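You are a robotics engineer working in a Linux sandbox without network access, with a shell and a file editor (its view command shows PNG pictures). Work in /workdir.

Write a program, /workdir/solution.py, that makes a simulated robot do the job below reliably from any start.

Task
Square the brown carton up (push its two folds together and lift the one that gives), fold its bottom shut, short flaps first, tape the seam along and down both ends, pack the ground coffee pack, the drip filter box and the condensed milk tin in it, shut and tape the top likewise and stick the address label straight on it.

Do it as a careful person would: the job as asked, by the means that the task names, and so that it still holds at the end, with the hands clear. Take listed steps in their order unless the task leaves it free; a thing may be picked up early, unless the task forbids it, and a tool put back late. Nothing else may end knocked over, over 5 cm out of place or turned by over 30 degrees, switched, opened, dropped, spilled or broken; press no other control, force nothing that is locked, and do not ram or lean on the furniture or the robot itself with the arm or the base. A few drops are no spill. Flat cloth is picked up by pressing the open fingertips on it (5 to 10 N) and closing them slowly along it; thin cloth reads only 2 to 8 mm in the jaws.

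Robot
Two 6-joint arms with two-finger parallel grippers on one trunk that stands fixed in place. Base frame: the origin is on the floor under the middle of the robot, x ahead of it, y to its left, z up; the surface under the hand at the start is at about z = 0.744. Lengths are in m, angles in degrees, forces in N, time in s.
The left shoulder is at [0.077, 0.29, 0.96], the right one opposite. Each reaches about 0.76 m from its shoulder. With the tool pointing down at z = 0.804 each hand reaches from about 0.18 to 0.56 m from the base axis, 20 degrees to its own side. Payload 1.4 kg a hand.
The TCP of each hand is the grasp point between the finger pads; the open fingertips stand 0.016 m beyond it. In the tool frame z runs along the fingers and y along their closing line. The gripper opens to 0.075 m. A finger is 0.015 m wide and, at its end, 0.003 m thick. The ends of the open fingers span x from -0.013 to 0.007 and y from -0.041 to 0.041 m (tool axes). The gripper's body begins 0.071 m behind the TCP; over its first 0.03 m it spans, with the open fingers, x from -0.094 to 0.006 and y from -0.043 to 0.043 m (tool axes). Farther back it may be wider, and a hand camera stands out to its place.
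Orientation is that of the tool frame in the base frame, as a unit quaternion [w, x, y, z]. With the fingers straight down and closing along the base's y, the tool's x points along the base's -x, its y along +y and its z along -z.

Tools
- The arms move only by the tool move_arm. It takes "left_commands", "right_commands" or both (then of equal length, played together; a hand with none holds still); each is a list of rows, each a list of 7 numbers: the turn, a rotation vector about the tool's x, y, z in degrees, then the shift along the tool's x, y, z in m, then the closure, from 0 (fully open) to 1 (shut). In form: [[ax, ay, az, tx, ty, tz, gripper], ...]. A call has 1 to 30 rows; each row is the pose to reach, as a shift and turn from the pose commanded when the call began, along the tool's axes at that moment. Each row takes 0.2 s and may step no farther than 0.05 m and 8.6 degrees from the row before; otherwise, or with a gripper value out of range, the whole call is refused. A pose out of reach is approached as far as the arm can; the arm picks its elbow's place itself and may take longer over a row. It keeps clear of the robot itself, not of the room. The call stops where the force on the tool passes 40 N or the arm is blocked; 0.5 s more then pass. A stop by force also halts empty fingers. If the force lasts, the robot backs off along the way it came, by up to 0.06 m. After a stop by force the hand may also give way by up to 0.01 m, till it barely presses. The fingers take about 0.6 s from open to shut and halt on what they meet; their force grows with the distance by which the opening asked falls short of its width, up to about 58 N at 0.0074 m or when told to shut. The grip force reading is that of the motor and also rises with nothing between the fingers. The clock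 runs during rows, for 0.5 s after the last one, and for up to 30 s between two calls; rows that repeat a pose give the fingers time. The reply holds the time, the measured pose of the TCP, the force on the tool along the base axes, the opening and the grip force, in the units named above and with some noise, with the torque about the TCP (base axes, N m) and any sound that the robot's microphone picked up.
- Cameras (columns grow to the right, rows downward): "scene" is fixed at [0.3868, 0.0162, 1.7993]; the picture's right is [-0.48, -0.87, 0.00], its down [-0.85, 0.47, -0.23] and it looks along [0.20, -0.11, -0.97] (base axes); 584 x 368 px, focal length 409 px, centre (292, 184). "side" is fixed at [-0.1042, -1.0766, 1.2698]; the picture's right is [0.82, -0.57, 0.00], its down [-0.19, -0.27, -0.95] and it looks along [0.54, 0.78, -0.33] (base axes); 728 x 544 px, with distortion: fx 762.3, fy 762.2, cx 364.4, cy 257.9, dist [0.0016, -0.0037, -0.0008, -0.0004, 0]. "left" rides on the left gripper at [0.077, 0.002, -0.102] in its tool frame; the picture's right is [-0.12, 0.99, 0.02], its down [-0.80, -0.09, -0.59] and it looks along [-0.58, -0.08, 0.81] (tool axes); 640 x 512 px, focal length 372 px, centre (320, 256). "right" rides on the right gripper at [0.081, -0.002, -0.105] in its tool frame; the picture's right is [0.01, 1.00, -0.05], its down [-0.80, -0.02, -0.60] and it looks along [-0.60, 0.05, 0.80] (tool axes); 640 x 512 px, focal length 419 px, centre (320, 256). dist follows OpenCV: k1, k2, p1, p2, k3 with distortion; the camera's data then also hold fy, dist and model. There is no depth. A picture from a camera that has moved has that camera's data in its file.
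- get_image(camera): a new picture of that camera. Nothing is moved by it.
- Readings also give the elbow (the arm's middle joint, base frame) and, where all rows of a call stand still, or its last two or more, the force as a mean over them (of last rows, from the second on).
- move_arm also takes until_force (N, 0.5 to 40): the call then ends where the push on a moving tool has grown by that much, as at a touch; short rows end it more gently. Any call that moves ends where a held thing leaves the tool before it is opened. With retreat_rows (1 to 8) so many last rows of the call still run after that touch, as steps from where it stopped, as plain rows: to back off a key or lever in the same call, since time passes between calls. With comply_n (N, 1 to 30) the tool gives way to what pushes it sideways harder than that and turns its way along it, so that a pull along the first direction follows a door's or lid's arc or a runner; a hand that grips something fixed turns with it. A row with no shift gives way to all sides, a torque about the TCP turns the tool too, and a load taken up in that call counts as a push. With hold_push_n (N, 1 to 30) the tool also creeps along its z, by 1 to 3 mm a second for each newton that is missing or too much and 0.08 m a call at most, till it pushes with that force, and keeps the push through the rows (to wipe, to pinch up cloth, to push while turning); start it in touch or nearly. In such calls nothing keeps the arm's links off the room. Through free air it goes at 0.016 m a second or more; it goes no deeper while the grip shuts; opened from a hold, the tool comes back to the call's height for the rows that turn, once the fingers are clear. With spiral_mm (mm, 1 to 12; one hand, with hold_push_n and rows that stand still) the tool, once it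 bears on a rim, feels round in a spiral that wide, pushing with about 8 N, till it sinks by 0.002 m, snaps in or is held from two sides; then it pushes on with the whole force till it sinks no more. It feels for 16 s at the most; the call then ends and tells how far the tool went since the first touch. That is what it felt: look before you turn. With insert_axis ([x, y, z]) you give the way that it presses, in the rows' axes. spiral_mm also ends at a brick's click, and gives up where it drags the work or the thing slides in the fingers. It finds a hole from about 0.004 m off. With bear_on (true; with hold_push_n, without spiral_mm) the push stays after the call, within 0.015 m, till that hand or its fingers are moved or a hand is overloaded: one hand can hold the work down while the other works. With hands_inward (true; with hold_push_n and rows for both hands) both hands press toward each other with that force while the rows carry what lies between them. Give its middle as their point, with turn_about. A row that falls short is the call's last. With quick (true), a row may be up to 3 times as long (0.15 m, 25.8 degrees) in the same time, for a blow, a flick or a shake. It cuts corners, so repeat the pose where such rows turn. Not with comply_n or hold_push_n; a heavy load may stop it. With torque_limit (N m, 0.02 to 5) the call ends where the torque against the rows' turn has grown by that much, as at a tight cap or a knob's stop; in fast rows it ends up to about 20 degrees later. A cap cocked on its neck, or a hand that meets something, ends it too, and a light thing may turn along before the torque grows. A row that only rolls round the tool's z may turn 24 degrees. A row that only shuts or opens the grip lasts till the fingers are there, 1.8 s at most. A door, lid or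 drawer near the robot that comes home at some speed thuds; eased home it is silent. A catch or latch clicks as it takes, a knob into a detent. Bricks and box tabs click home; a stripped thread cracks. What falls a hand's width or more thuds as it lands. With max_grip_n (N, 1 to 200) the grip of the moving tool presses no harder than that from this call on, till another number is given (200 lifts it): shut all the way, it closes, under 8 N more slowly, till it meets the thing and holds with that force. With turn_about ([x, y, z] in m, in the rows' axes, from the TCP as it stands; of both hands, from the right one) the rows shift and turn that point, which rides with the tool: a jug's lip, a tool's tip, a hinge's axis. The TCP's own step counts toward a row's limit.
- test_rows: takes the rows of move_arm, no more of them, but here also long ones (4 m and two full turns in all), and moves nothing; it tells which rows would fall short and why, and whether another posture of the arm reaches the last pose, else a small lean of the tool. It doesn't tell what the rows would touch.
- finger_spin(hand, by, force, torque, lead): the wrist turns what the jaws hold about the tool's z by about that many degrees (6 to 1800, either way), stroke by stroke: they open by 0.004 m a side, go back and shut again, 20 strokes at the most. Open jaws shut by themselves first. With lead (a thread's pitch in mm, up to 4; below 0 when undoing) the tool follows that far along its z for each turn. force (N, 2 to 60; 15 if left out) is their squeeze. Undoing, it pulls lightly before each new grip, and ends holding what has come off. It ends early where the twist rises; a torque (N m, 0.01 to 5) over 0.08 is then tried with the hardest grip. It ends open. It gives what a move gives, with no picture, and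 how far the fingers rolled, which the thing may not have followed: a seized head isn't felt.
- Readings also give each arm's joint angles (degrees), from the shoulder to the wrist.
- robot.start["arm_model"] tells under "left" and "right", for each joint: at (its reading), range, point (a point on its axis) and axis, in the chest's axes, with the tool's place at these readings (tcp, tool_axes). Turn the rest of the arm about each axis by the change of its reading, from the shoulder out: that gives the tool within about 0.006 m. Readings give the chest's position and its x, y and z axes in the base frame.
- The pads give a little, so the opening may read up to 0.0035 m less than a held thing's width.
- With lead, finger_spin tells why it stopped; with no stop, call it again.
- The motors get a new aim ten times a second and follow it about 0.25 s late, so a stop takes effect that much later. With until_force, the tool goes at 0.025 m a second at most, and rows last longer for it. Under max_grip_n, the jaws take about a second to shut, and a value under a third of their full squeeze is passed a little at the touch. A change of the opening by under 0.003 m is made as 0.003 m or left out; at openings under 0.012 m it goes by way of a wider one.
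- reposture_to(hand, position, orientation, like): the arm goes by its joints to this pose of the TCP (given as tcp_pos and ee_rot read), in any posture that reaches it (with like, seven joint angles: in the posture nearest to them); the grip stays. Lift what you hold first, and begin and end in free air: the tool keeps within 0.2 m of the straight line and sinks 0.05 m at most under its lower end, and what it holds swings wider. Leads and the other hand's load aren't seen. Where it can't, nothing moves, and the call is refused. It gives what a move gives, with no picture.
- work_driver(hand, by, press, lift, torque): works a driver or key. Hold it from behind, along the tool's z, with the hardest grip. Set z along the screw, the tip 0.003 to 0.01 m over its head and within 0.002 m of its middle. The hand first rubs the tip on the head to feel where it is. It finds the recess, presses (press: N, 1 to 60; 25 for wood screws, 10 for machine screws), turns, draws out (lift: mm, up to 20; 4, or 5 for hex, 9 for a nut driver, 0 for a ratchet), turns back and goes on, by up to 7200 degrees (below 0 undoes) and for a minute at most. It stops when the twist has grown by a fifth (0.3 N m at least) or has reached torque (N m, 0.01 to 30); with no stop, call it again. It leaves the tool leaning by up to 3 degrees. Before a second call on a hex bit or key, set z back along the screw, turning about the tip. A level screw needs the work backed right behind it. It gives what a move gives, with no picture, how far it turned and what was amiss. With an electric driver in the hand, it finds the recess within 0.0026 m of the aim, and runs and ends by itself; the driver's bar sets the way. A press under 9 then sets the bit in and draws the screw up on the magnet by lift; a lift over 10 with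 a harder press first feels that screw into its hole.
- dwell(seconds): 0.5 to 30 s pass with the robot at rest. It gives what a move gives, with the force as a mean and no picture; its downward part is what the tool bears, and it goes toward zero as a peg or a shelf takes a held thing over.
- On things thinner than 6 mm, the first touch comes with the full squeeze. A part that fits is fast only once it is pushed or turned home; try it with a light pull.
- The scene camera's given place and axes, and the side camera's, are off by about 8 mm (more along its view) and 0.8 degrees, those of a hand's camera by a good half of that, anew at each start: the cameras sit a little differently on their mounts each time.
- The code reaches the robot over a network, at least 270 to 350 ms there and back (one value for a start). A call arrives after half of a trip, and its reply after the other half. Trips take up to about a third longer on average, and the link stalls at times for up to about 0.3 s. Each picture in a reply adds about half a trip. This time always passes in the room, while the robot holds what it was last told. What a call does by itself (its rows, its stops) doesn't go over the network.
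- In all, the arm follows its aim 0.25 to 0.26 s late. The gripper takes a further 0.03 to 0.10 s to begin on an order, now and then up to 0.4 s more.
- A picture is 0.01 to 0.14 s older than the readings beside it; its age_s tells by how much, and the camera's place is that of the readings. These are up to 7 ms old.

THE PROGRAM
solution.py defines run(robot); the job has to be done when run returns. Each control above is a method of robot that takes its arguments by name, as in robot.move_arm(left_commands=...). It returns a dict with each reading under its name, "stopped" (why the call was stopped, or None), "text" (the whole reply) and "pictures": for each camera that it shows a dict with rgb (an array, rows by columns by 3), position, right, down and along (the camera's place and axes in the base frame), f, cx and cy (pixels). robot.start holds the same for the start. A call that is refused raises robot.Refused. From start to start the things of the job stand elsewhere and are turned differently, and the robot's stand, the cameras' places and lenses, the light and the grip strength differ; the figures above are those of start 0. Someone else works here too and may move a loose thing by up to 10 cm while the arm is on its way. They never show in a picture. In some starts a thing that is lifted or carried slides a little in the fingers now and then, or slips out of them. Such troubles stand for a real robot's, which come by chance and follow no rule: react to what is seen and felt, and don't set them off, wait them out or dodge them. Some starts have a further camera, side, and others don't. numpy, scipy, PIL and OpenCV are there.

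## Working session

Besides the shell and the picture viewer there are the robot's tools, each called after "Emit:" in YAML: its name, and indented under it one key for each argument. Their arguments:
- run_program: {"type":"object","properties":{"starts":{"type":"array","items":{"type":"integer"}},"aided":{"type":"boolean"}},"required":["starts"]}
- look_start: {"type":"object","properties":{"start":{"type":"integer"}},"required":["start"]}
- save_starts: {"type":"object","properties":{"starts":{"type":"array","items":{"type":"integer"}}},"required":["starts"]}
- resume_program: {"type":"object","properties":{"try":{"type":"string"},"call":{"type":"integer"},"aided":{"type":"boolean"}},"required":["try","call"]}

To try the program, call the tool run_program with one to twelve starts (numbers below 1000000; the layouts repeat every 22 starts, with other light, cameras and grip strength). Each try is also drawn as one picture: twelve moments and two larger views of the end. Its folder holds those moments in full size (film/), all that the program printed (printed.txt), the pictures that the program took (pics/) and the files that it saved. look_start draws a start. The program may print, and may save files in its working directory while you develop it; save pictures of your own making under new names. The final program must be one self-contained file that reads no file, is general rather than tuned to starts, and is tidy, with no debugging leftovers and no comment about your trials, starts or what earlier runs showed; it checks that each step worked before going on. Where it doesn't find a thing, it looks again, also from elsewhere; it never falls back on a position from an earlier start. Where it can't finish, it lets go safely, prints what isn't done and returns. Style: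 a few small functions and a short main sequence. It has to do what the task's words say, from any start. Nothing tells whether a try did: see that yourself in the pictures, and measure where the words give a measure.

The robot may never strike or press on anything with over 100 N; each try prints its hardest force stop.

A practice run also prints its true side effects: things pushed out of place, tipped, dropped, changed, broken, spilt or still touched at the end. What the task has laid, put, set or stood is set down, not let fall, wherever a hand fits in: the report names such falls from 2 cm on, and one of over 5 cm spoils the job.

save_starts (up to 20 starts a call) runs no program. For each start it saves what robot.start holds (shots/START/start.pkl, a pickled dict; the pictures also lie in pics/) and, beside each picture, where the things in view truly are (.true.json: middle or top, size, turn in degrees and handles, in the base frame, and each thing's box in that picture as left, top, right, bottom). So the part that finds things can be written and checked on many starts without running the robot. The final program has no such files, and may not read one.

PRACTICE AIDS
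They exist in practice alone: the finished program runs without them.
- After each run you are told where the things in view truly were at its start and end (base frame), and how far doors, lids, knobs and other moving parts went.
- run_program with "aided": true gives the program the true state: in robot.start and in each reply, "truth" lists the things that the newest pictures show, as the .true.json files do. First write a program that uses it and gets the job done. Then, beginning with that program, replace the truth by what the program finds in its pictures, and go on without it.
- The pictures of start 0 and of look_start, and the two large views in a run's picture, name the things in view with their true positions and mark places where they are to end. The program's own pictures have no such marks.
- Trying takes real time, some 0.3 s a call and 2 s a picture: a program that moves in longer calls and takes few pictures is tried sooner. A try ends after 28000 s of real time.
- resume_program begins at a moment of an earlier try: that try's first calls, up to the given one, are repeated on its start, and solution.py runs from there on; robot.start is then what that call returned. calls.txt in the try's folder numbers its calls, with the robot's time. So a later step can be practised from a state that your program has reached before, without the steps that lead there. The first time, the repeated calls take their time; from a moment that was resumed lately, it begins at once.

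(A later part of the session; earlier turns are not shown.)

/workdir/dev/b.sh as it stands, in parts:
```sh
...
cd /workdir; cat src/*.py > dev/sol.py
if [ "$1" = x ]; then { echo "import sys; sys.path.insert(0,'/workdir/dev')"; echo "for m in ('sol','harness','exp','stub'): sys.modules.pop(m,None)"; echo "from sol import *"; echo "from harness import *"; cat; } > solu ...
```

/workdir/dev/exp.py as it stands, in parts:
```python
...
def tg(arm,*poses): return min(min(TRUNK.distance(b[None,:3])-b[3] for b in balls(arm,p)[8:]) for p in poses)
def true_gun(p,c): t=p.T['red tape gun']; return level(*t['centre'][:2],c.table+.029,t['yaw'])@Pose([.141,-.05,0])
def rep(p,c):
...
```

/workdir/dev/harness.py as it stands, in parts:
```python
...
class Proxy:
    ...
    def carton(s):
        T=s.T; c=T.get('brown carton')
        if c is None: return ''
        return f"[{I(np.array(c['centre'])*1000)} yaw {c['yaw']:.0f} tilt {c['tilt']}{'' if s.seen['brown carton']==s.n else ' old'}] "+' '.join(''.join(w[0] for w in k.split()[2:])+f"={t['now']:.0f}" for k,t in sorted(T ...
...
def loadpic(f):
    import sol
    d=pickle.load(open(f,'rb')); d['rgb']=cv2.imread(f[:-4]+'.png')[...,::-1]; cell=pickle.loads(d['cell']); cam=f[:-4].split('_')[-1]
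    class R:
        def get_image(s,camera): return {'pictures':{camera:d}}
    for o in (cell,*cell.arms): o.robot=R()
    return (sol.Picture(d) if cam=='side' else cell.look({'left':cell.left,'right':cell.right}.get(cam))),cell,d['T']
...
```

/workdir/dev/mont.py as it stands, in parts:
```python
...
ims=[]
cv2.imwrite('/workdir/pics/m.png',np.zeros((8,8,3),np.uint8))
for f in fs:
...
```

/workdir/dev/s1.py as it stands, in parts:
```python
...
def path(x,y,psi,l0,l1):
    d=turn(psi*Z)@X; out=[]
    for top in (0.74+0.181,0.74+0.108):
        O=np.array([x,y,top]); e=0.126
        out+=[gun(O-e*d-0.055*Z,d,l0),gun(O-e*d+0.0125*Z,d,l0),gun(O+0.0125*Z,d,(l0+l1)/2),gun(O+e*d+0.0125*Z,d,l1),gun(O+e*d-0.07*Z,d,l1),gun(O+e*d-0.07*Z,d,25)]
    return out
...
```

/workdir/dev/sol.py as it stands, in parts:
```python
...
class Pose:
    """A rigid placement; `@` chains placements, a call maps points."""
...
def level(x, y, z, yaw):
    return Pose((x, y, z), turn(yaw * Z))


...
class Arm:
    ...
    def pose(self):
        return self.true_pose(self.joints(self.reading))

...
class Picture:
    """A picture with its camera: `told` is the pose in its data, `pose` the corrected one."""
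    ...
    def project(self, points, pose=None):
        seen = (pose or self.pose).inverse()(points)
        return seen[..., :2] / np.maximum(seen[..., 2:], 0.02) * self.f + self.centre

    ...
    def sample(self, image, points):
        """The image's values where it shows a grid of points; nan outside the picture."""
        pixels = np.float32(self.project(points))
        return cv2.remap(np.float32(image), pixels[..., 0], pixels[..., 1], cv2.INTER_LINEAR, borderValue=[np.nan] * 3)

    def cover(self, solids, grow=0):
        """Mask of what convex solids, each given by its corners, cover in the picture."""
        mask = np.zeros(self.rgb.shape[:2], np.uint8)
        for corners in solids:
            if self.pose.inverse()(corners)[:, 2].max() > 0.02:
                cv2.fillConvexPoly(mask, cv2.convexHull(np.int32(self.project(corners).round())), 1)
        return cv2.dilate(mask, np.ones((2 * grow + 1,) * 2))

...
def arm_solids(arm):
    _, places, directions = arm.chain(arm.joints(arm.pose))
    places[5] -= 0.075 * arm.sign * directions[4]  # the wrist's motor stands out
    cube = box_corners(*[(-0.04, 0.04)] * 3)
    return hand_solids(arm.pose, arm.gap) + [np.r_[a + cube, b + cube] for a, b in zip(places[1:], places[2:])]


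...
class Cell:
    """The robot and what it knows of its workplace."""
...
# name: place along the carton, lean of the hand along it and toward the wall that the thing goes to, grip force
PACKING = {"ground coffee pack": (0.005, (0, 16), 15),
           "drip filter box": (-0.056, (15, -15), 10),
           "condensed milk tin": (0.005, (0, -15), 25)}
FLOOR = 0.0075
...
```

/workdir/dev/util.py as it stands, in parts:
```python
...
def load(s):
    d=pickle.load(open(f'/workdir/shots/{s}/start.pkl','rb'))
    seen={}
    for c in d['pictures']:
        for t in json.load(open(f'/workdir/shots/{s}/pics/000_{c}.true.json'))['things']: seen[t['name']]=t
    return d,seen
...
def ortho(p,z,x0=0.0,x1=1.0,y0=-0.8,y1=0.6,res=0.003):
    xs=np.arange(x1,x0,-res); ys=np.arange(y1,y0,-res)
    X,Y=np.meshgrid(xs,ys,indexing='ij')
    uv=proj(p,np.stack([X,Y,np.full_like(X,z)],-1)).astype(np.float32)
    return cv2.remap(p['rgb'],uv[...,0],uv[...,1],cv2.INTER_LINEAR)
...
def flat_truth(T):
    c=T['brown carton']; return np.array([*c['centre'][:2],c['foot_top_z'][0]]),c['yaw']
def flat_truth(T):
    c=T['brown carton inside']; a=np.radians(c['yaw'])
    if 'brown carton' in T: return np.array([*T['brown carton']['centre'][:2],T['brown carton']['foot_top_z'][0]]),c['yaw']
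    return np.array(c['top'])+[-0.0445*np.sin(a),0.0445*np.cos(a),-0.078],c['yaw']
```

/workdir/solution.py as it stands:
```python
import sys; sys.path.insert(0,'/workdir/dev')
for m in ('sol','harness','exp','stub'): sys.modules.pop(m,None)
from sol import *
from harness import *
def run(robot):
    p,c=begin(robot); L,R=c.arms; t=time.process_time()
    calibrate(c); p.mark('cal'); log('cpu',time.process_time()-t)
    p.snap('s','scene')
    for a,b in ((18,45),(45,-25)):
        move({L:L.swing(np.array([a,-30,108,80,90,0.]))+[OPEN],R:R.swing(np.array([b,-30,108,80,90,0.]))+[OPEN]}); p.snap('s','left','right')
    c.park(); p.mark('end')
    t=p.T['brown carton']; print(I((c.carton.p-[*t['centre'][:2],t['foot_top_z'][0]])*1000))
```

```bash
cd /workdir && for r in 014 017 022 031 047 048 058 059; do echo "=== $r"; cat runs/${r}_*/solution.py | tail -n +5; done
```

```text
=== 014
def run(robot):
    p,c=begin(robot,('013','clear')); C=flat_pose(p,c); L,R=c.arms
    G=Pose(C([0.075,0,0.0127+TIP]),C.R@turn(90*Z)@DOWN)
    R.fly(G+0.08*Z,G+0.01*Z); R.go(G-0.014*Z,speed=0.03)
    T=level(0.37,-0.015,c.table,-90)@C.inverse()
    R.go(T@R.aim,speed=0.06,spin=15); R.go(R.aim+0.1*Z); p.snap('d')
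    C=flat_pose(p,c); ex,ey=C.R[:,0],C.R[:,1]
    p.mark('clear')
    RL=axes(1.3*ex-Z,-ey); RR=axes(-1.3*ex-Z,-ey)
    tip=np.array([-0.003,0,TIP])
    A=placing(tip,C([-0.111,0,0.002]),RL); B=placing(tip,C([0.262,0,0.006]),RR)
    move({L:[SHUT,*L.swing(L.solve(A+0.1*Z-0.015*ex))],R:[SHUT,*R.swing(R.solve(B+0.1*Z+0.015*ex))]})
    move({L:[A-0.012*ex+0.005*Z],R:[B+0.012*ex+0.005*Z]},speed=0.06)
    L.settle(A-0.012*ex); R.settle(B+0.012*ex)
    p.snap('a','left','right','side')
    p.mark('pre')
    a,b=L.aim,R.aim
    for d in (0.012,0.02,0.026,0.032):
        up=max(0,d-0.014)*0.9*Z
        move({L:[a+d*ex+up],R:[b-d*ex+up]},speed=0.03); log(p.carton())
    p.snap('b','left','right','side')
    move({R:[R.aim+0.04*Z-0.003*ex]},speed=0.03); p.snap('c','left','right','side')
=== 017
def run(robot):
    p,c=begin(robot,('015','pre')); C=flat_pose(p,c); L,R=c.arms
    ex,ey=C.R[:,0],C.R[:,1]
    tip=np.array([-0.003,0,TIP])
    a=L.pose; b=R.aim
    R.go(b-0.03*ex+0.003*Z,speed=0.02); b=R.aim
    move({L:[L.pressing(a,-8*Z+15*ex)],R:[R.pressing(b,-20*ex)]},speed=0.03); log(p.carton())
    C=flat_pose(p,c)
    def at(th,r,F):
        t=np.radians(th); P=C([0.11+r*np.cos(t)+0.004,0,0.0037+r*np.sin(t)])
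        return R.pressing(placing(tip,P,b.R),F*unit(C([-0.11,0,0])-P))
    for th,r,F in ((12,.15,22),(25,.15,15),(40,.15,6),(55,.149,2),(70,.149,0),(85,.149,0)):
        move({L:[L.pressing(a,-8*Z+F/2*ex)],R:[at(th,r,F)]},speed=0.05); log(th,p.carton())
    p.snap('b'); p.mark('85')
    for th,r in ((80,.156),(70,.16),(60,.165),(40,.18)):
        R.go(at(th,r,0),speed=0.05); log(th,p.carton())
    p.dwell(seconds=3); log(p.carton())
    p.snap('c','side','scene'); p.mark('end')
=== 022
def run(robot):
    p,c=begin(robot,('017',80)); C=flat_pose(p,c); L,R=c.arms
    ex,ey=C.R[:,0],C.R[:,1]
    tip=np.array([-0.003,0,TIP]); b=R.aim
    def at(th,r,F=0):
        t=np.radians(th); P=C([0.11+r*np.cos(t)+0.004,0,0.0037+r*np.sin(t)])
        return R.pressing(placing(tip,P,b.R),-F*Z)
    R.go(at(88,.15,6),speed=0.03); L.go(L.aim+0.02*Z-0.03*ex,L.aim+0.15*Z-0.1*ex); c.park(L); log(p.carton())
    R.go(*[at(th,.15,4) for th in (95,105,115,125,135,146)],speed=0.05); log(p.carton())
    p.snap('a','side','right')
    R.go(*[at(th,.15,1) for th in (135,125,115,105,95,90)],speed=0.05); log(p.carton())
    R.go(R.aim+0.04*Z,speed=0.05); c.park(R); p.snap('b','side','scene'); p.mark('end')
=== 031
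from exp import *
def run(robot):
    p,c=begin(robot,('023',97)); L,R=c.arms
    c.park()
    K0=resting(c,level(0.425,-0.037,0,-93)); K1=resting(c,level(0.42,-0.07,0,-55)@Pose(R=turn(-90*X)))
    P=K0@pinch(38,-18,-1,-0.01); P=Pose((K0@pinch(38,0,-1,-0.01)).p,P.R)
    L.fly(P@Pose(-0.07*Z)+0.06*Z,P@Pose(-0.07*Z)); L.go(P,speed=0.08); p.snap('a')
    L.go(SHUT,SHUT,max_grip_n=30); p.snap('b')
    path=[(resting(c,K0.toward(K1,s))+min(s,0.2)*0.1*Z)@pinch(38,-18*(1-s),-1,-0.01) for s in np.linspace(0,1,11)]
    log([round(L.margin(x)) for x in path])
    L.go(*path[1:6],speed=0.1,spin=25); p.snap('c')
    L.go(*path[6:],speed=0.1,spin=25); p.snap('d')
    L.go(K1@pinch(38,0,-1,-0.01),speed=0.04); p.snap('e')
    L.go(OPEN,OPEN,L.aim@Pose(-0.07*Z)); c.park(L); p.snap('f','side'); p.mark('end')
=== 047
from exp import *
def run(robot):
    p,c=begin(robot,('045',229)); L,R=c.arms
    B0=level(0.354,-0.115,c.table,-52)@Pose([0,0.075,0]); B1=level(0.44,-0.15,c.table,-88)
    Rs={L:axes([0.4,-0.7,-0.6],-Z),R:axes([0.15,0.85,-0.5],-Z)}
    def at(a,B,y,z,out=0,F=0): return a.pressing(tipat(B([a.sign*(0.1158+out),y,z]),Rs[a]),-F*a.sign*B.R[:,0])
    def both(*steps,**o): move({a:[at(a,*s) for s in steps] for a in c.arms},**o)
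    G1=level(0.46,-0.48,c.table+0.029,-90)@Pose([0.141,-0.05,0]); G2=level(0.48,-0.5,c.table+0.029,55)@Pose([0.141,-0.05,0]); H=grip(22,-0.2,-0.004)
    R.fly(G1@H+0.1*Z,G1@H+0.03*Z); R.go(G1@H,SHUT,SHUT,G1@H+0.04*Z,speed=0.06); R.go(G2@H+0.04*Z); R.go(G2@H,OPEN,OPEN,G2@H+0.15*Z,speed=0.08)
    L.go(L.aim+0.05*Z)
    move({a:[SHUT,*a.swing(a.solve(at(a,B0,-0.045,0.16,0.04)))] for a in c.arms})
    both((B0,-0.045,0.127,0.02),(B0,-0.045,0.127),(B0,-0.045,0.127,0,8),speed=0.05); p.snap('a'); p.mark('sq')
    both(*[(B0.toward(B1,s),-0.045,0.127+0.01*s,0,8) for s in np.linspace(0,1,6)],speed=0.06); p.snap('a')
    both((B1,-0.02,0.17,0,8),speed=0.04); p.snap('a')
    both((B1,-0.01,0.192,0,8),speed=0.04); p.snap('a')
    both((B1,0.02,0.15,0,8),(B1,0.045,0.122,0,8),speed=0.04); p.snap('a')
    both((B1,0.045,0.122),(B1,0.045,0.122,0.03),(B1,0.0,0.2,0.05),speed=0.08)
    c.park(); p.snap('b','side','scene'); p.mark('lying')
=== 048
from exp import *
import stub
def run(robot):
    p,c=begin(robot,('047',249)); L,R=c.arms; stub.install(p,c)
    box=level(.464,-.146,c.table+.077,-86)@Pose([0,-.0505,0],turn(90*X)); goal=level(.41,-.27,c.table+.105,-62); depth=.105
    def held(b,bend): return b@HINGE['back']@Pose([0.02,0,0.051],turn(bend*X)@axes([-1.15,0,-1],X))
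    P=held(box,18)
    path=[held(rest(c,box.toward(goal,s),depth)+min(s,0.2)*0.1*Z,18*(1-s)) for s in np.linspace(0.1,1,10)]
    log([round(L.margin(x)) for x in [P@Pose(-0.05*Z),P]+path])
    L.fly(P@Pose(-0.07*Z)+0.06*Z,OPEN,P@Pose(-0.07*Z)); L.go(P,SHUT,SHUT,speed=0.08,max_grip_n=40)
    L.go(*path,speed=0.1,spin=25); L.go(held(goal,0),speed=0.04)
    L.go(0.5,0.5,L.aim@Pose(-0.08*Z)); c.park(L); p.mark('up')
    if hasattr(p,'dry'):
        p.T['brown carton'].update(centre=goal([0,.075,0]),yaw=-62); p.T['brown carton back wall']['centre']=goal([0,-.075,0])
    for n in PACKING: pack(c,n); p.mark(n[:4])
    p.snap('e','scene','side'); p.mark('end')
=== 058
from exp import true_box,true_gun,rep
import stub,sol
def run(robot):
    p,c=begin(robot,('055',432)); L,R=c.arms; stub.install(p,c); sol.SNAP=lambda t:(p.snap(t),log('     ',rep(p,c))); sol.MARK=p.mark
    R.load=(5.6,R.load[1]); B=c.carton; hold=B@placing(POINT,np.array([-0.05,0.055,.002]),axes(turn(-50*Z)@turn(-68*Y)@-Z,-Z))
    rest_of(tape_seam,"SNAP('l')",cell=c,left=L,right=R,box=B,held=c.held,end=.1118,top=.002,hold=hold)
    lay_gun(c,level(.483,-.492,c.table+.029,56)@Pose([.141,-.05,0]),c.held); c.park(R); p.mark('taped')
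    L.fly(L.eased(B@Pose([-.23,0,.02],axes(X*.35-Z,-X))),OPEN); p.snap('z','left')
    t=p.T['address label']; F=level(*t['centre'][:2],c.table+.075,t['yaw'])
    P=F@Pose([0,-.056,0],turn(-25*X)@axes(Y,-X))
    L.fly(P@Pose(-.07*Z)+.08*Z,0.5,P@Pose(-.05*Z)); p.snap('a','left','side'); p.mark('pre')
    L.go(P+0.003*Z,SHUT,SHUT,speed=.04); p.snap('b','left','side')
    L.go(L.aim-F.R[:,1]*.03+.01*Z,speed=.03); p.snap('c','left','side')
    L.go(L.aim-F.R[:,1]*.03+.06*Z,speed=.03); p.snap('d','left','side')
    p.mark('end')
=== 059
from exp import true_box
def run(robot):
    p,c=begin(robot,('058',463)); L,R=c.arms; B=c.carton=true_box(p,c,.105)
    def snap(t,*k):
        p.snap(t,*k); l=p.T['address label']; log('    label',I(B.inverse()(l['centre'])*1000),l['yaw']-heading(B.R[:,0])+90,l['tilt'],I((np.array(l['foot_top_z'])-B.p[2])*1000))
    F=B@level(0,.03,.002,-90)
    def at(a,r=.099,up=0,tilt=27): return F@placing(POINT,np.array([0,.057,up])+turn(-a*X)@Y*-r,turn(-tilt*X)@axes(Y,-X))
    L.go(L.aim+.08*Z); L.fly(at(35,up=.04)); snap('a','side','left','scene')
    L.go(at(35),speed=.03); snap('b')
    L.go(at(25),at(15),speed=.03); snap('b')
    L.go(at(8),at(4),speed=.03); snap('b','side','left'); p.mark('laid')
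    S=lambda *a:[R.eased(x) for x in stroke(B,RIGHT_TILT,*a,y=.03)]
    a,b=S((.04,.06),(.04,.004)); R.fly(a,SHUT); R.go(b,R.pressing(b,-5*Z),speed=.04); snap('c'); p.mark('held')
    L.go(.85,.85,L.aim-.04*B.R[:,0],speed=.03); snap('d','side','left')
    c.park(L)
    R.go(R.pressing(S((-.052,.004))[0],-5*Z),speed=.03); snap('e')
    R.go(*S((-.052,.05))); c.park(R); snap('f'); p.mark('end')
```

```bash
cd /workdir && ls runs/060_start0 | head -60; cat runs/060_start0/log.txt | tail -12; cat dev/mont.py; python3 - <<'E'
import sys; sys.path.insert(0,'dev')
from util import *
ims=[]
for s in range(22):
    d,T=load(s); p=d['pictures']['scene']
    im=ortho(p,0.74,0.0,0.9,-0.8,0.5,0.004)[...,::-1].copy()
    cv2.putText(im,str(s),(3,215),0,0.7,(0,255,0),2)
    for (x,y) in ((.44,-.19),(.45,-.27)): cv2.circle(im,(int((0.5-y)/.004),int((0.9-x)/.004)),3,(0,255,0),-1)
    ims.append(im)
ims+= [0*ims[0]]*2
cv2.imwrite('pics/m.png',np.vstack([np.hstack(ims[i:i+6]) for i in range(0,24,6)]))
E
```

```text
002_p_scene.pkl
002_p_scene.png
004_p_left.pkl
004_p_left.png
006_p_left.pkl
006_p_left.png
008_p_left.pkl
008_p_left.png
010_p_left.pkl
010_p_left.png
012_p_left.pkl
012_p_left.png
014_p_left.pkl
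014_p_left.png
016_p_left.pkl
016_p_left.png
018_p_left.pkl
018_p_left.png
020_p_left.pkl
020_p_left.png
023_p_right.pkl
023_p_right.png
025_p_right.pkl
025_p_right.png
027_p_right.pkl
027_p_right.png
029_p_right.pkl
029_p_right.png
031_p_right.pkl
031_p_right.png
033_p_right.pkl
033_p_right.png
035_p_right.pkl
035_p_right.png
037_p_right.pkl
037_p_right.png
039_p_right.pkl
039_p_right.png
041_s_scene.pkl
041_s_scene.png
043_s_left.pkl
043_s_left.png
044_s_right.pkl
044_s_right.png
046_s_left.pkl
046_s_left.png
047_s_right.pkl
047_s_right.png
calls.txt
film
film.png
log.txt
pics
printed.txt
solution.py
st
stiff.txt
#36 r 342,-94,917 d=0,0,0/0 F=3,3,1 g=75
#38 r 432,-220,929 d=0,0,-1/0 F=-3,1,-1 g=75
#40 r 219,-357,1114 d=2,0,2/1 F=0,0,-3 g=75
MARK cal 40
cpu 9.840951481000001
   s [490,-149,745 yaw -63 tilt 0] 
#42 l 221,248,1061 d=-2,-1,-2/1 F=0,0,1 g=75 | r 180,-176,1063 d=-2,3,1/1 F=-1,0,2 g=75
   s [490,-149,745 yaw -63 tilt 0] lw=2
#45 l 180,177,1062 d=1,0,0/1 F=-1,1,-2 g=75 | r 218,-374,1063 d=-1,-1,0/1 F=-1,1,-2 g=75
   s [490,-149,745 yaw -63 tilt 0] 
#48 l 229,299,1118 d=-1,1,-1/1 F=0,0,-2 g=75 | r 225,-361,1118 d=-1,-1,1/1 F=-1,0,-3 g=75
MARK end 48
import sys,glob,cv2,numpy as np,os
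# usage: mont.py run cols width patterns...
run=sorted(glob.glob(f'/workdir/runs/{sys.argv[1]}*'))[-1]; cols=int(sys.argv[2]); W=int(sys.argv[3])
fs=[f for pat in sys.argv[4:] for f in sorted(glob.glob(f'{run}/{pat}.png'))]
ims=[]
cv2.imwrite('/workdir/pics/m.png',np.zeros((8,8,3),np.uint8))
for f in fs:
    im=cv2.imread(f); c=os.environ.get('CROP')
    if c and 'side' in f: x0,y0,x1,y1=map(int,c.split(',')); im=im[y0:y1,x0:x1]
    k=W/im.shape[1]; im=cv2.resize(im,(W,int(im.shape[0]*k)),interpolation=cv2.INTER_AREA if k<1 else cv2.INTER_CUBIC)
    cv2.putText(im,os.path.basename(f)[:-4],(3,14),0,0.5,(0,255,255),1); ims.append(im)
rows=[]
for i in range(0,len(ims),cols):
    r=ims[i:i+cols]; H=max(x.shape[0] for x in r)
    r=[np.pad(x,((0,H-x.shape[0]),(0,0),(0,0))) for x in r]+[np.zeros((H,W,3),np.uint8)]*(cols-len(r))
    rows.append(np.hstack(r))
cv2.imwrite('/workdir/pics/m.png',np.vstack(rows)); print(run,len(fs))
```

View /workdir/pics/m.png

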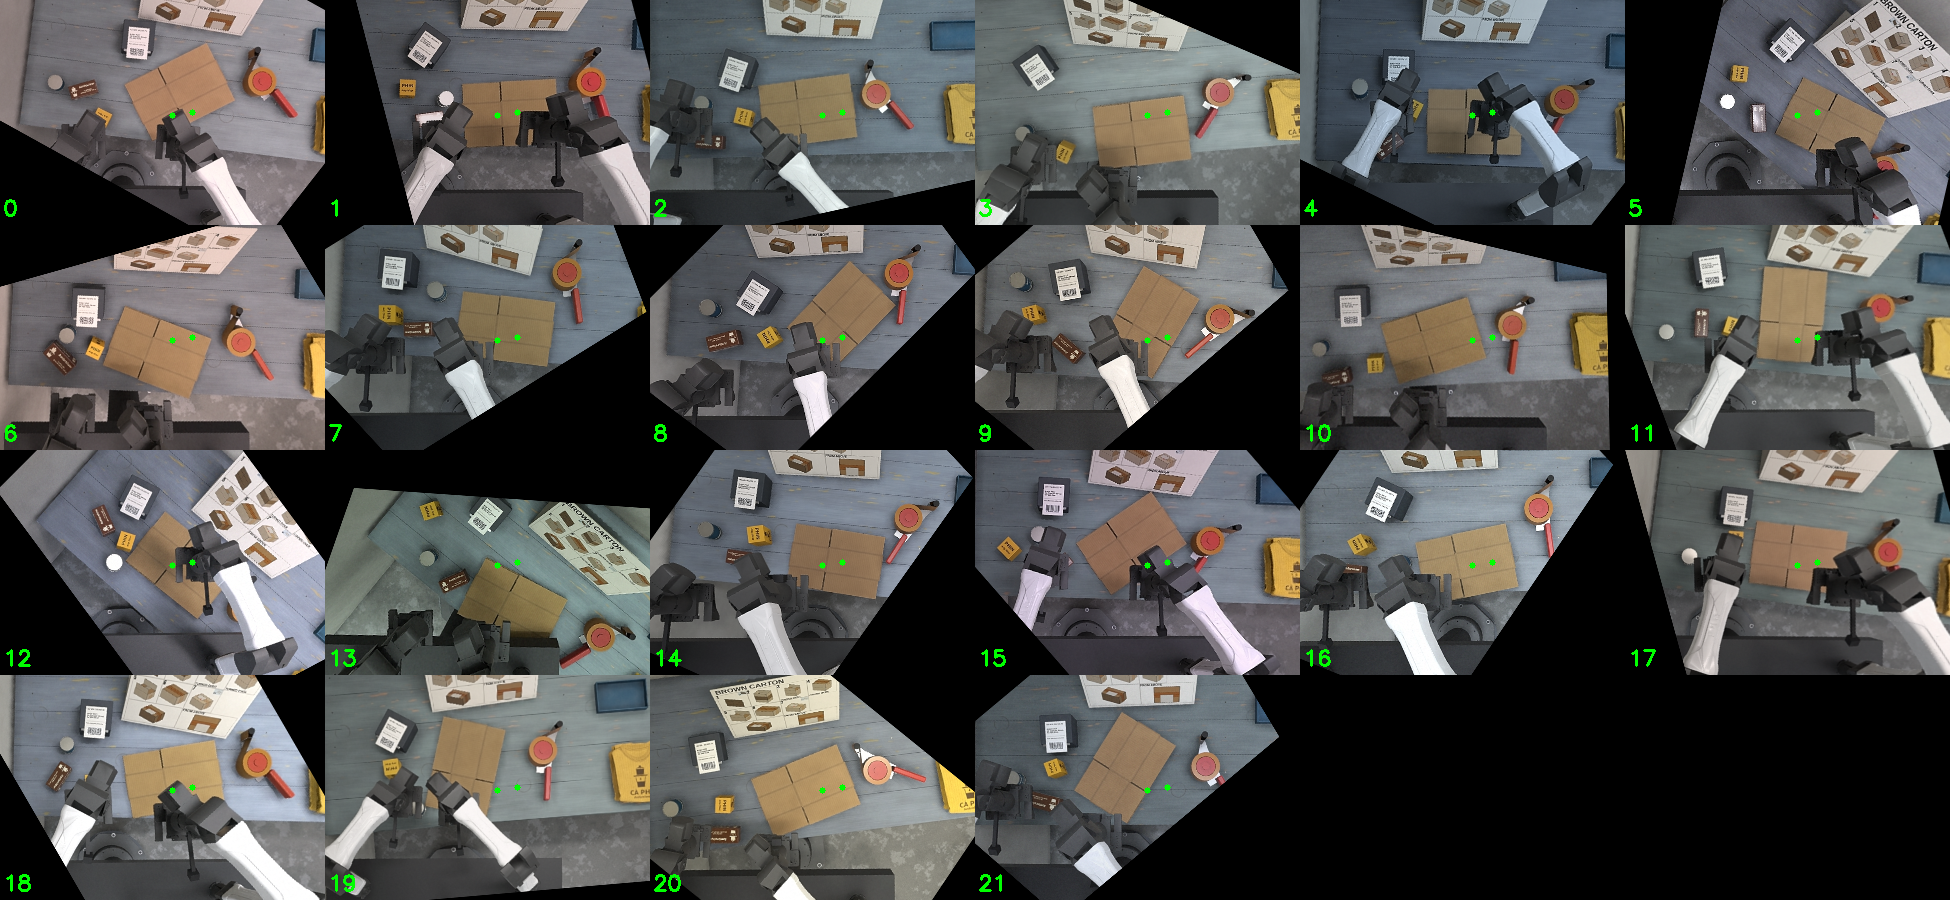

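```bash
cd /workdir && python3 - <<'E'
import glob,cv2,numpy as np
rows=[]
for s in (0,1,5,13):
    fs=sorted(glob.glob(f'runs/060_start{s}/*_s_*.png'))
    rows.append(np.hstack([cv2.resize(im,(int(im.shape[1]*280/im.shape[0]),280),interpolation=cv2.INTER_AREA) for im in map(cv2.imread,fs)]))
W=max(r.shape[1] for r in rows)
cv2.imwrite('pics/m.png',np.vstack([np.pad(r,((0,0),(0,W-r.shape[1]),(0,0))) for r in rows]))
E
cat runs/060_start0/calls.txt | tail -3; ls -la --time-style=full-iso runs/060_start*/log.txt runs/060_start*/002_p_scene.png
```

```text
46 94.9 s get_image
47 95.4 s get_image
48 98.2 s move_arm
-rw-r--r-- 1 agent agent 331449 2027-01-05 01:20:17.810587489 +0000 runs/060_start0/002_p_scene.png
-rw-r--r-- 1 agent agent   1387 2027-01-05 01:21:59.221488927 +0000 runs/060_start0/log.txt
-rw-r--r-- 1 agent agent 361757 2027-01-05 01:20:18.058587499 +0000 runs/060_start1/002_p_scene.png
-rw-r--r-- 1 agent agent   1396 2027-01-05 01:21:57.638309575 +0000 runs/060_start1/log.txt
-rw-r--r-- 1 agent agent 387705 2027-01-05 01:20:18.222587506 +0000 runs/060_start13/002_p_scene.png
-rw-r--r-- 1 agent agent   1469 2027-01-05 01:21:56.010899471 +0000 runs/060_start13/log.txt
-rw-r--r-- 1 agent agent   1467 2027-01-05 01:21:57.978154618 +0000 runs/060_start5/log.txt
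```

View /workdir/pics/m.png

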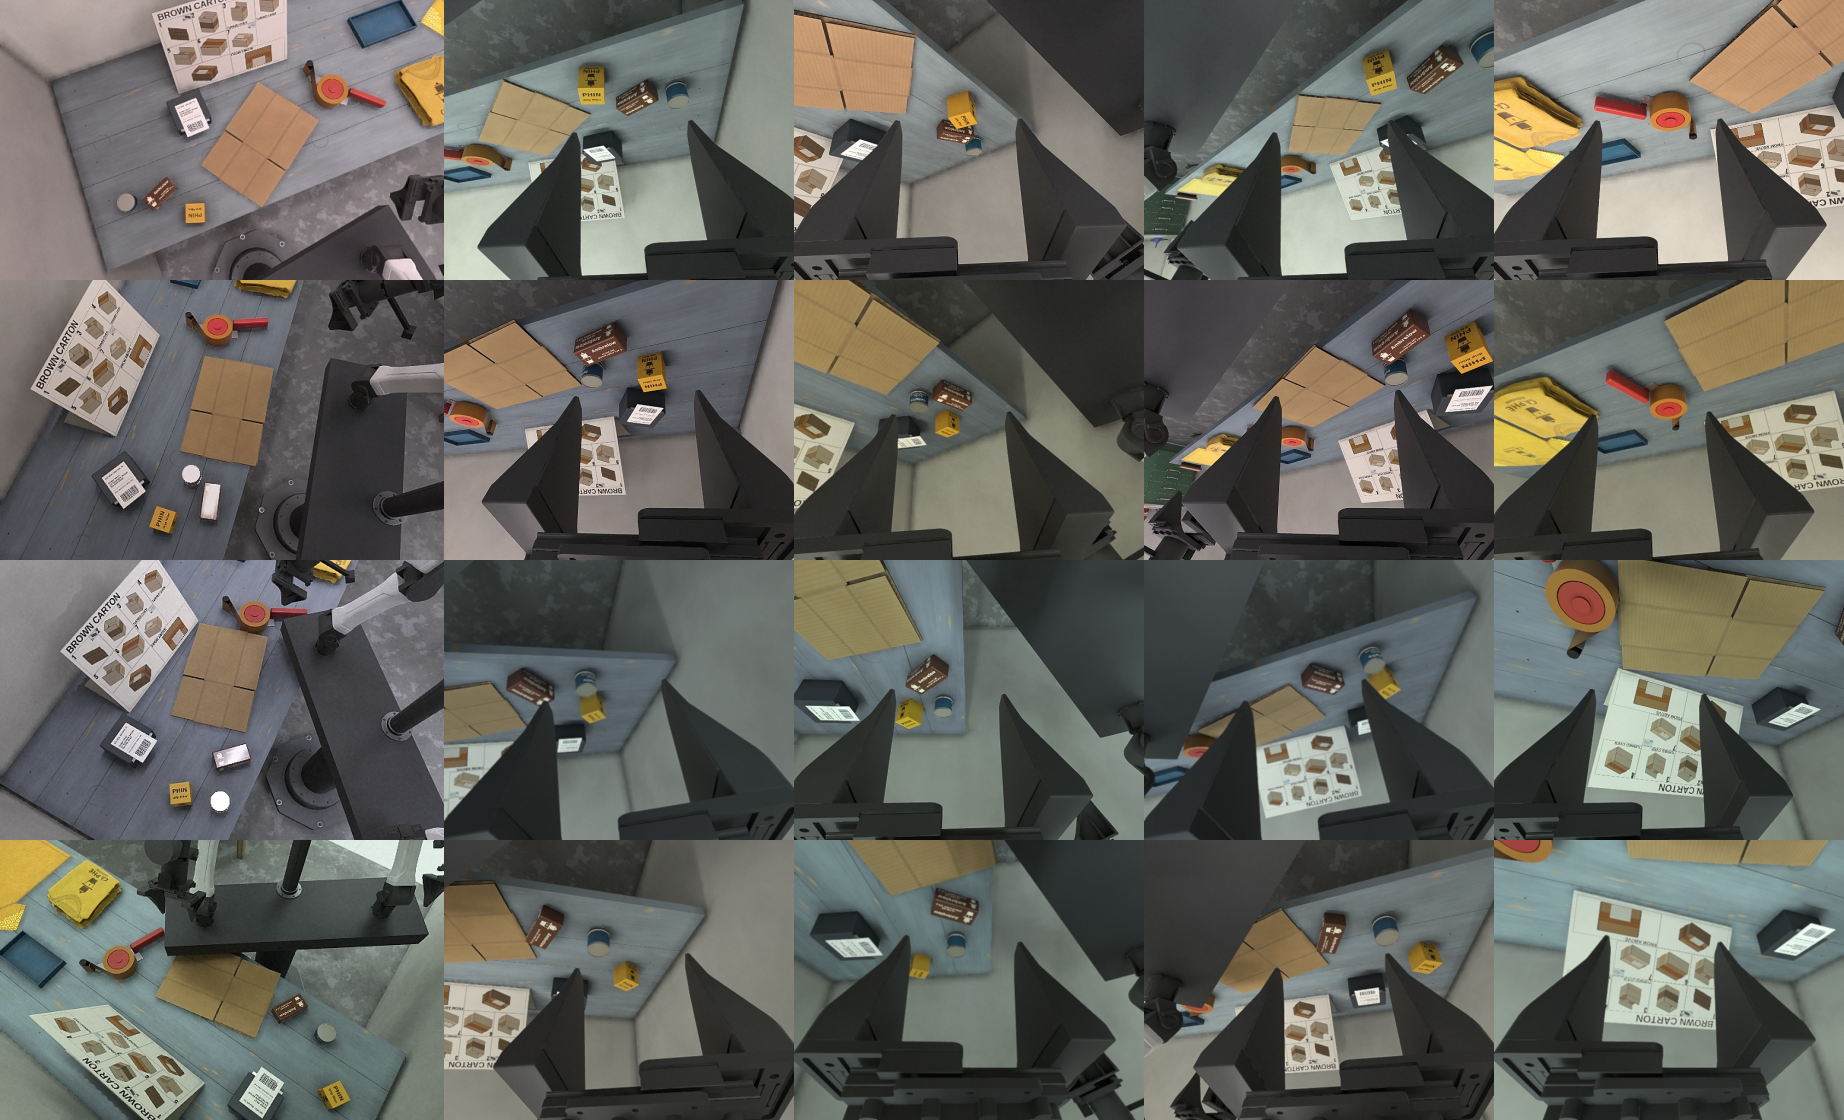

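```bash
cd /workdir
cat > /tmp/c1.py <<'E'
import sys; sys.path.insert(0,'/workdir/dev')
from sol import *; from util import *; from harness import *
def wl(v): r,g,b=np.log(v); return np.array([r-b,g-(r+b)/2,g])
def patch(pic,P,a,b,n=12):
    u,v=np.meshgrid(np.linspace(*a,n),np.linspace(*b,n)); s=pic.sample(np.where(pic.hidden[...,None],np.nan,pic.rgb),P(np.stack([u,v,0*u],-1))).reshape(-1,3); return s
def stats(pic,T,off=0):
    o,yaw=flat_truth(T); C=level(*o,yaw)+off; out={}
    out['card']=patch(pic,C+.012*Z,(-.1,.25),(-.11,.11))
    out['table']=np.concatenate([patch(pic,C,a,b) for a,b in (((-.17,-.13),(-.1,.1)),((.28,.32),(-.1,.1)),((-.1,.25),(.15,.19)))])
    out['floor']=patch(pic,Pose((.2,.1,.74)),(-.02,.02),(-.1,.1))
    for k,n in (('coffee','ground coffee pack'),('drip','drip filter box'),('tin','condensed milk tin'),('label','address label')):
        if n in T: t=T[n]; out[k]=patch(pic,level(*t['centre'][:2],t['foot_top_z'][1],t['yaw'])+off,(-.015,.015),(-.015,.015))
    if 'red tape gun' in T: t=T['red tape gun']; G=level(*t['centre'][:2],t['foot_top_z'][1],t['yaw'])+off; out['hub']=patch(pic,G,(.02,.05),(-.01,.02))
    return {k:wl(np.nanmedian(v,0)) for k,v in out.items()}
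import warnings; warnings.simplefilter('ignore')
S=[]
for s in list(range(22))+[25,27,47]:
    d,T=load(s)
    class R: start=d
    c=Cell(R); pic=Picture(d['pictures']['scene']); pic.hidden=pic.cover(arm_solids(c.left)+arm_solids(c.right),3)
    S.append(stats(pic,T))
for s in (0,1,5,13):
    for f in sorted(glob.glob(f'/workdir/runs/060_start{s}/*_s_*.pkl')):
        pic,c,T=loadpic(f); S.append(stats(pic,T,c.carton.p-flat_truth(T)[0])); print(s,f[-9:],S[-1]['card'].round(2),(S[-1]['table']-S[-1]['card']).round(2))
for ref in ('card','table'):
    print('rel',ref)
    for k in ('card','table','floor','coffee','drip','tin','label','hub'):
        A=np.array([x[k]-x[ref] for x in S[:25] if k in x]); print(f'{k:7}',*[np.nanpercentile(A[:,i],[4,50,96]).round(2) for i in range(3)])
E
python3 /tmp/c1.py
```

```text
0 scene.pkl [ 0.54 -0.01  4.91] [-0.56 -0.01  0.02]
0 _left.pkl [0.43 0.09 5.06] [-0.44 -0.01  0.  ]
0 right.pkl [0.55 0.02 5.02] [-0.58 -0.01  0.  ]
0 _left.pkl [0.42 0.09 5.02] [-0.5  -0.03 -0.01]
0 right.pkl [0.55 0.02 5.04] [-0.58 -0.01  0.01]
1 scene.pkl [0.57 0.04 4.74] [-0.67 -0.07 -0.07]
1 _left.pkl [0.52 0.03 4.9 ] [-0.63 -0.05 -0.1 ]
1 right.pkl [0.6  0.13 4.9 ] [-0.67 -0.08 -0.15]
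1 _left.pkl [0.52 0.04 4.92] [-0.63 -0.06 -0.11]
1 right.pkl [0.61 0.13 4.89] [-0.66 -0.08 -0.07]
5 scene.pkl [0.43 0.03 4.79] [-0.55 -0.07 -0.05]
5 _left.pkl [0.36 0.08 4.76] [-0.53 -0.06 -0.03]
5 right.pkl [0.44 0.15 4.91] [-0.6  -0.1  -0.05]
5 _left.pkl [0.36 0.09 4.82] [-0.52 -0.06 -0.05]
5 right.pkl [0.43 0.15 4.85] [-0.56 -0.1  -0.06]
13 scene.pkl [0.58 0.16 4.62] [-0.72 -0.07  0.28]
13 _left.pkl [0.54 0.1  4.84] [-0.62 -0.06  0.11]
13 right.pkl [0.47 0.13 4.79] [-0.64 -0.06 -0.07]
13 _left.pkl [0.57 0.1  4.66] [-0.62 -0.07  0.09]
13 right.pkl [0.49 0.14 4.96] [-0.67 -0.05  0.16]
rel card
card    [0. 0. 0.] [0. 0. 0.] [0. 0. 0.]
table   [-0.7  -0.58 -0.46] [-0.09 -0.04  0.01] [-0.15  0.01  0.2 ]
floor   [-0.58 -0.52 -0.41] [-0.09 -0.06 -0.02] [-0.96 -0.48 -0.07]
coffee  [-0.5   0.06  0.23] [-0.15 -0.09 -0.04] [-0.93 -0.71  0.39]
drip    [0.19 0.56 0.75] [0.1  0.23 0.34] [-0.14  0.08  0.36]
tin     [-0.55 -0.41 -0.33] [-0.07 -0.02  0.  ] [-0.12  0.08  0.78]
label   [-0.54 -0.46 -0.41] [-0.09 -0.05 -0.02] [0.37 0.5  0.66]
hub     [nan nan nan] [nan nan nan] [nan nan nan]
rel table
card    [0.46 0.58 0.7 ] [-0.01  0.04  0.09] [-0.2  -0.01  0.15]
table   [0. 0. 0.] [0. 0. 0.] [0. 0. 0.]
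floor   [-0.04  0.07  0.18] [-0.05 -0.01  0.02] [-0.99 -0.44 -0.18]
coffee  [0.08 0.62 0.81] [-0.11 -0.06  0.02] [-0.94 -0.72  0.31]
drip    [0.8  1.16 1.36] [0.17 0.28 0.37] [-0.17  0.11  0.36]
tin     [0.01 0.16 0.23] [-0.01  0.02  0.04] [-0.27  0.08  0.83]
label   [0.05 0.11 0.18] [-0.04 -0.01  0.02] [0.29 0.51 0.68]
hub     [nan nan nan] [nan nan nan] [nan nan nan]
```

```bash
cd /workdir && cat > /tmp/c2.py <<'E'
exec(open('/tmp/c1.py').read().split('S=[]')[0])
rows=[]
for s in (0,1,5,13):
    row=[]
    for f in sorted(glob.glob(f'/workdir/runs/060_start{s}/*_s_*.pkl'))[:3]:
        pic,c,T=loadpic(f); off=c.carton.p-flat_truth(T)[0]; ref=stats(pic,T,off)['card']
        P=np.array([T[n]['centre'] for n in PACKING])+off; uv=pic.project(P); m=(uv.max(0)+uv.min(0))/2; r=(uv.max(0)-uv.min(0)).max()/2+.09*pic.f/np.linalg.norm(P.mean(0)-pic.pose.p)
        im=cv2.resize(cv2.getRectSubPix(np.uint8(np.clip(pic.rgb,0,255)),(int(2*r),)*2,tuple(m)),(300,300)).astype(float)
        w=wl(im.transpose(2,0,1))-ref[:,None,None]
        f=np.stack([np.clip((-w[0]-.5)*400,0,255),np.clip(w[1]*1000+128,0,255),np.clip((w[0]+.5)*300,0,255)],-1)
        row+=[im[...,::-1],f]
    rows.append(np.hstack(row))
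cv2.imwrite('/workdir/pics/m.png',np.vstack(rows))
E
python3 /tmp/c2.py
```

```text
[ WARN:0@0.923] global loadsave.cpp:1063 imwrite_ Unsupported depth image for selected encoder is fallbacked to CV_8U.
```

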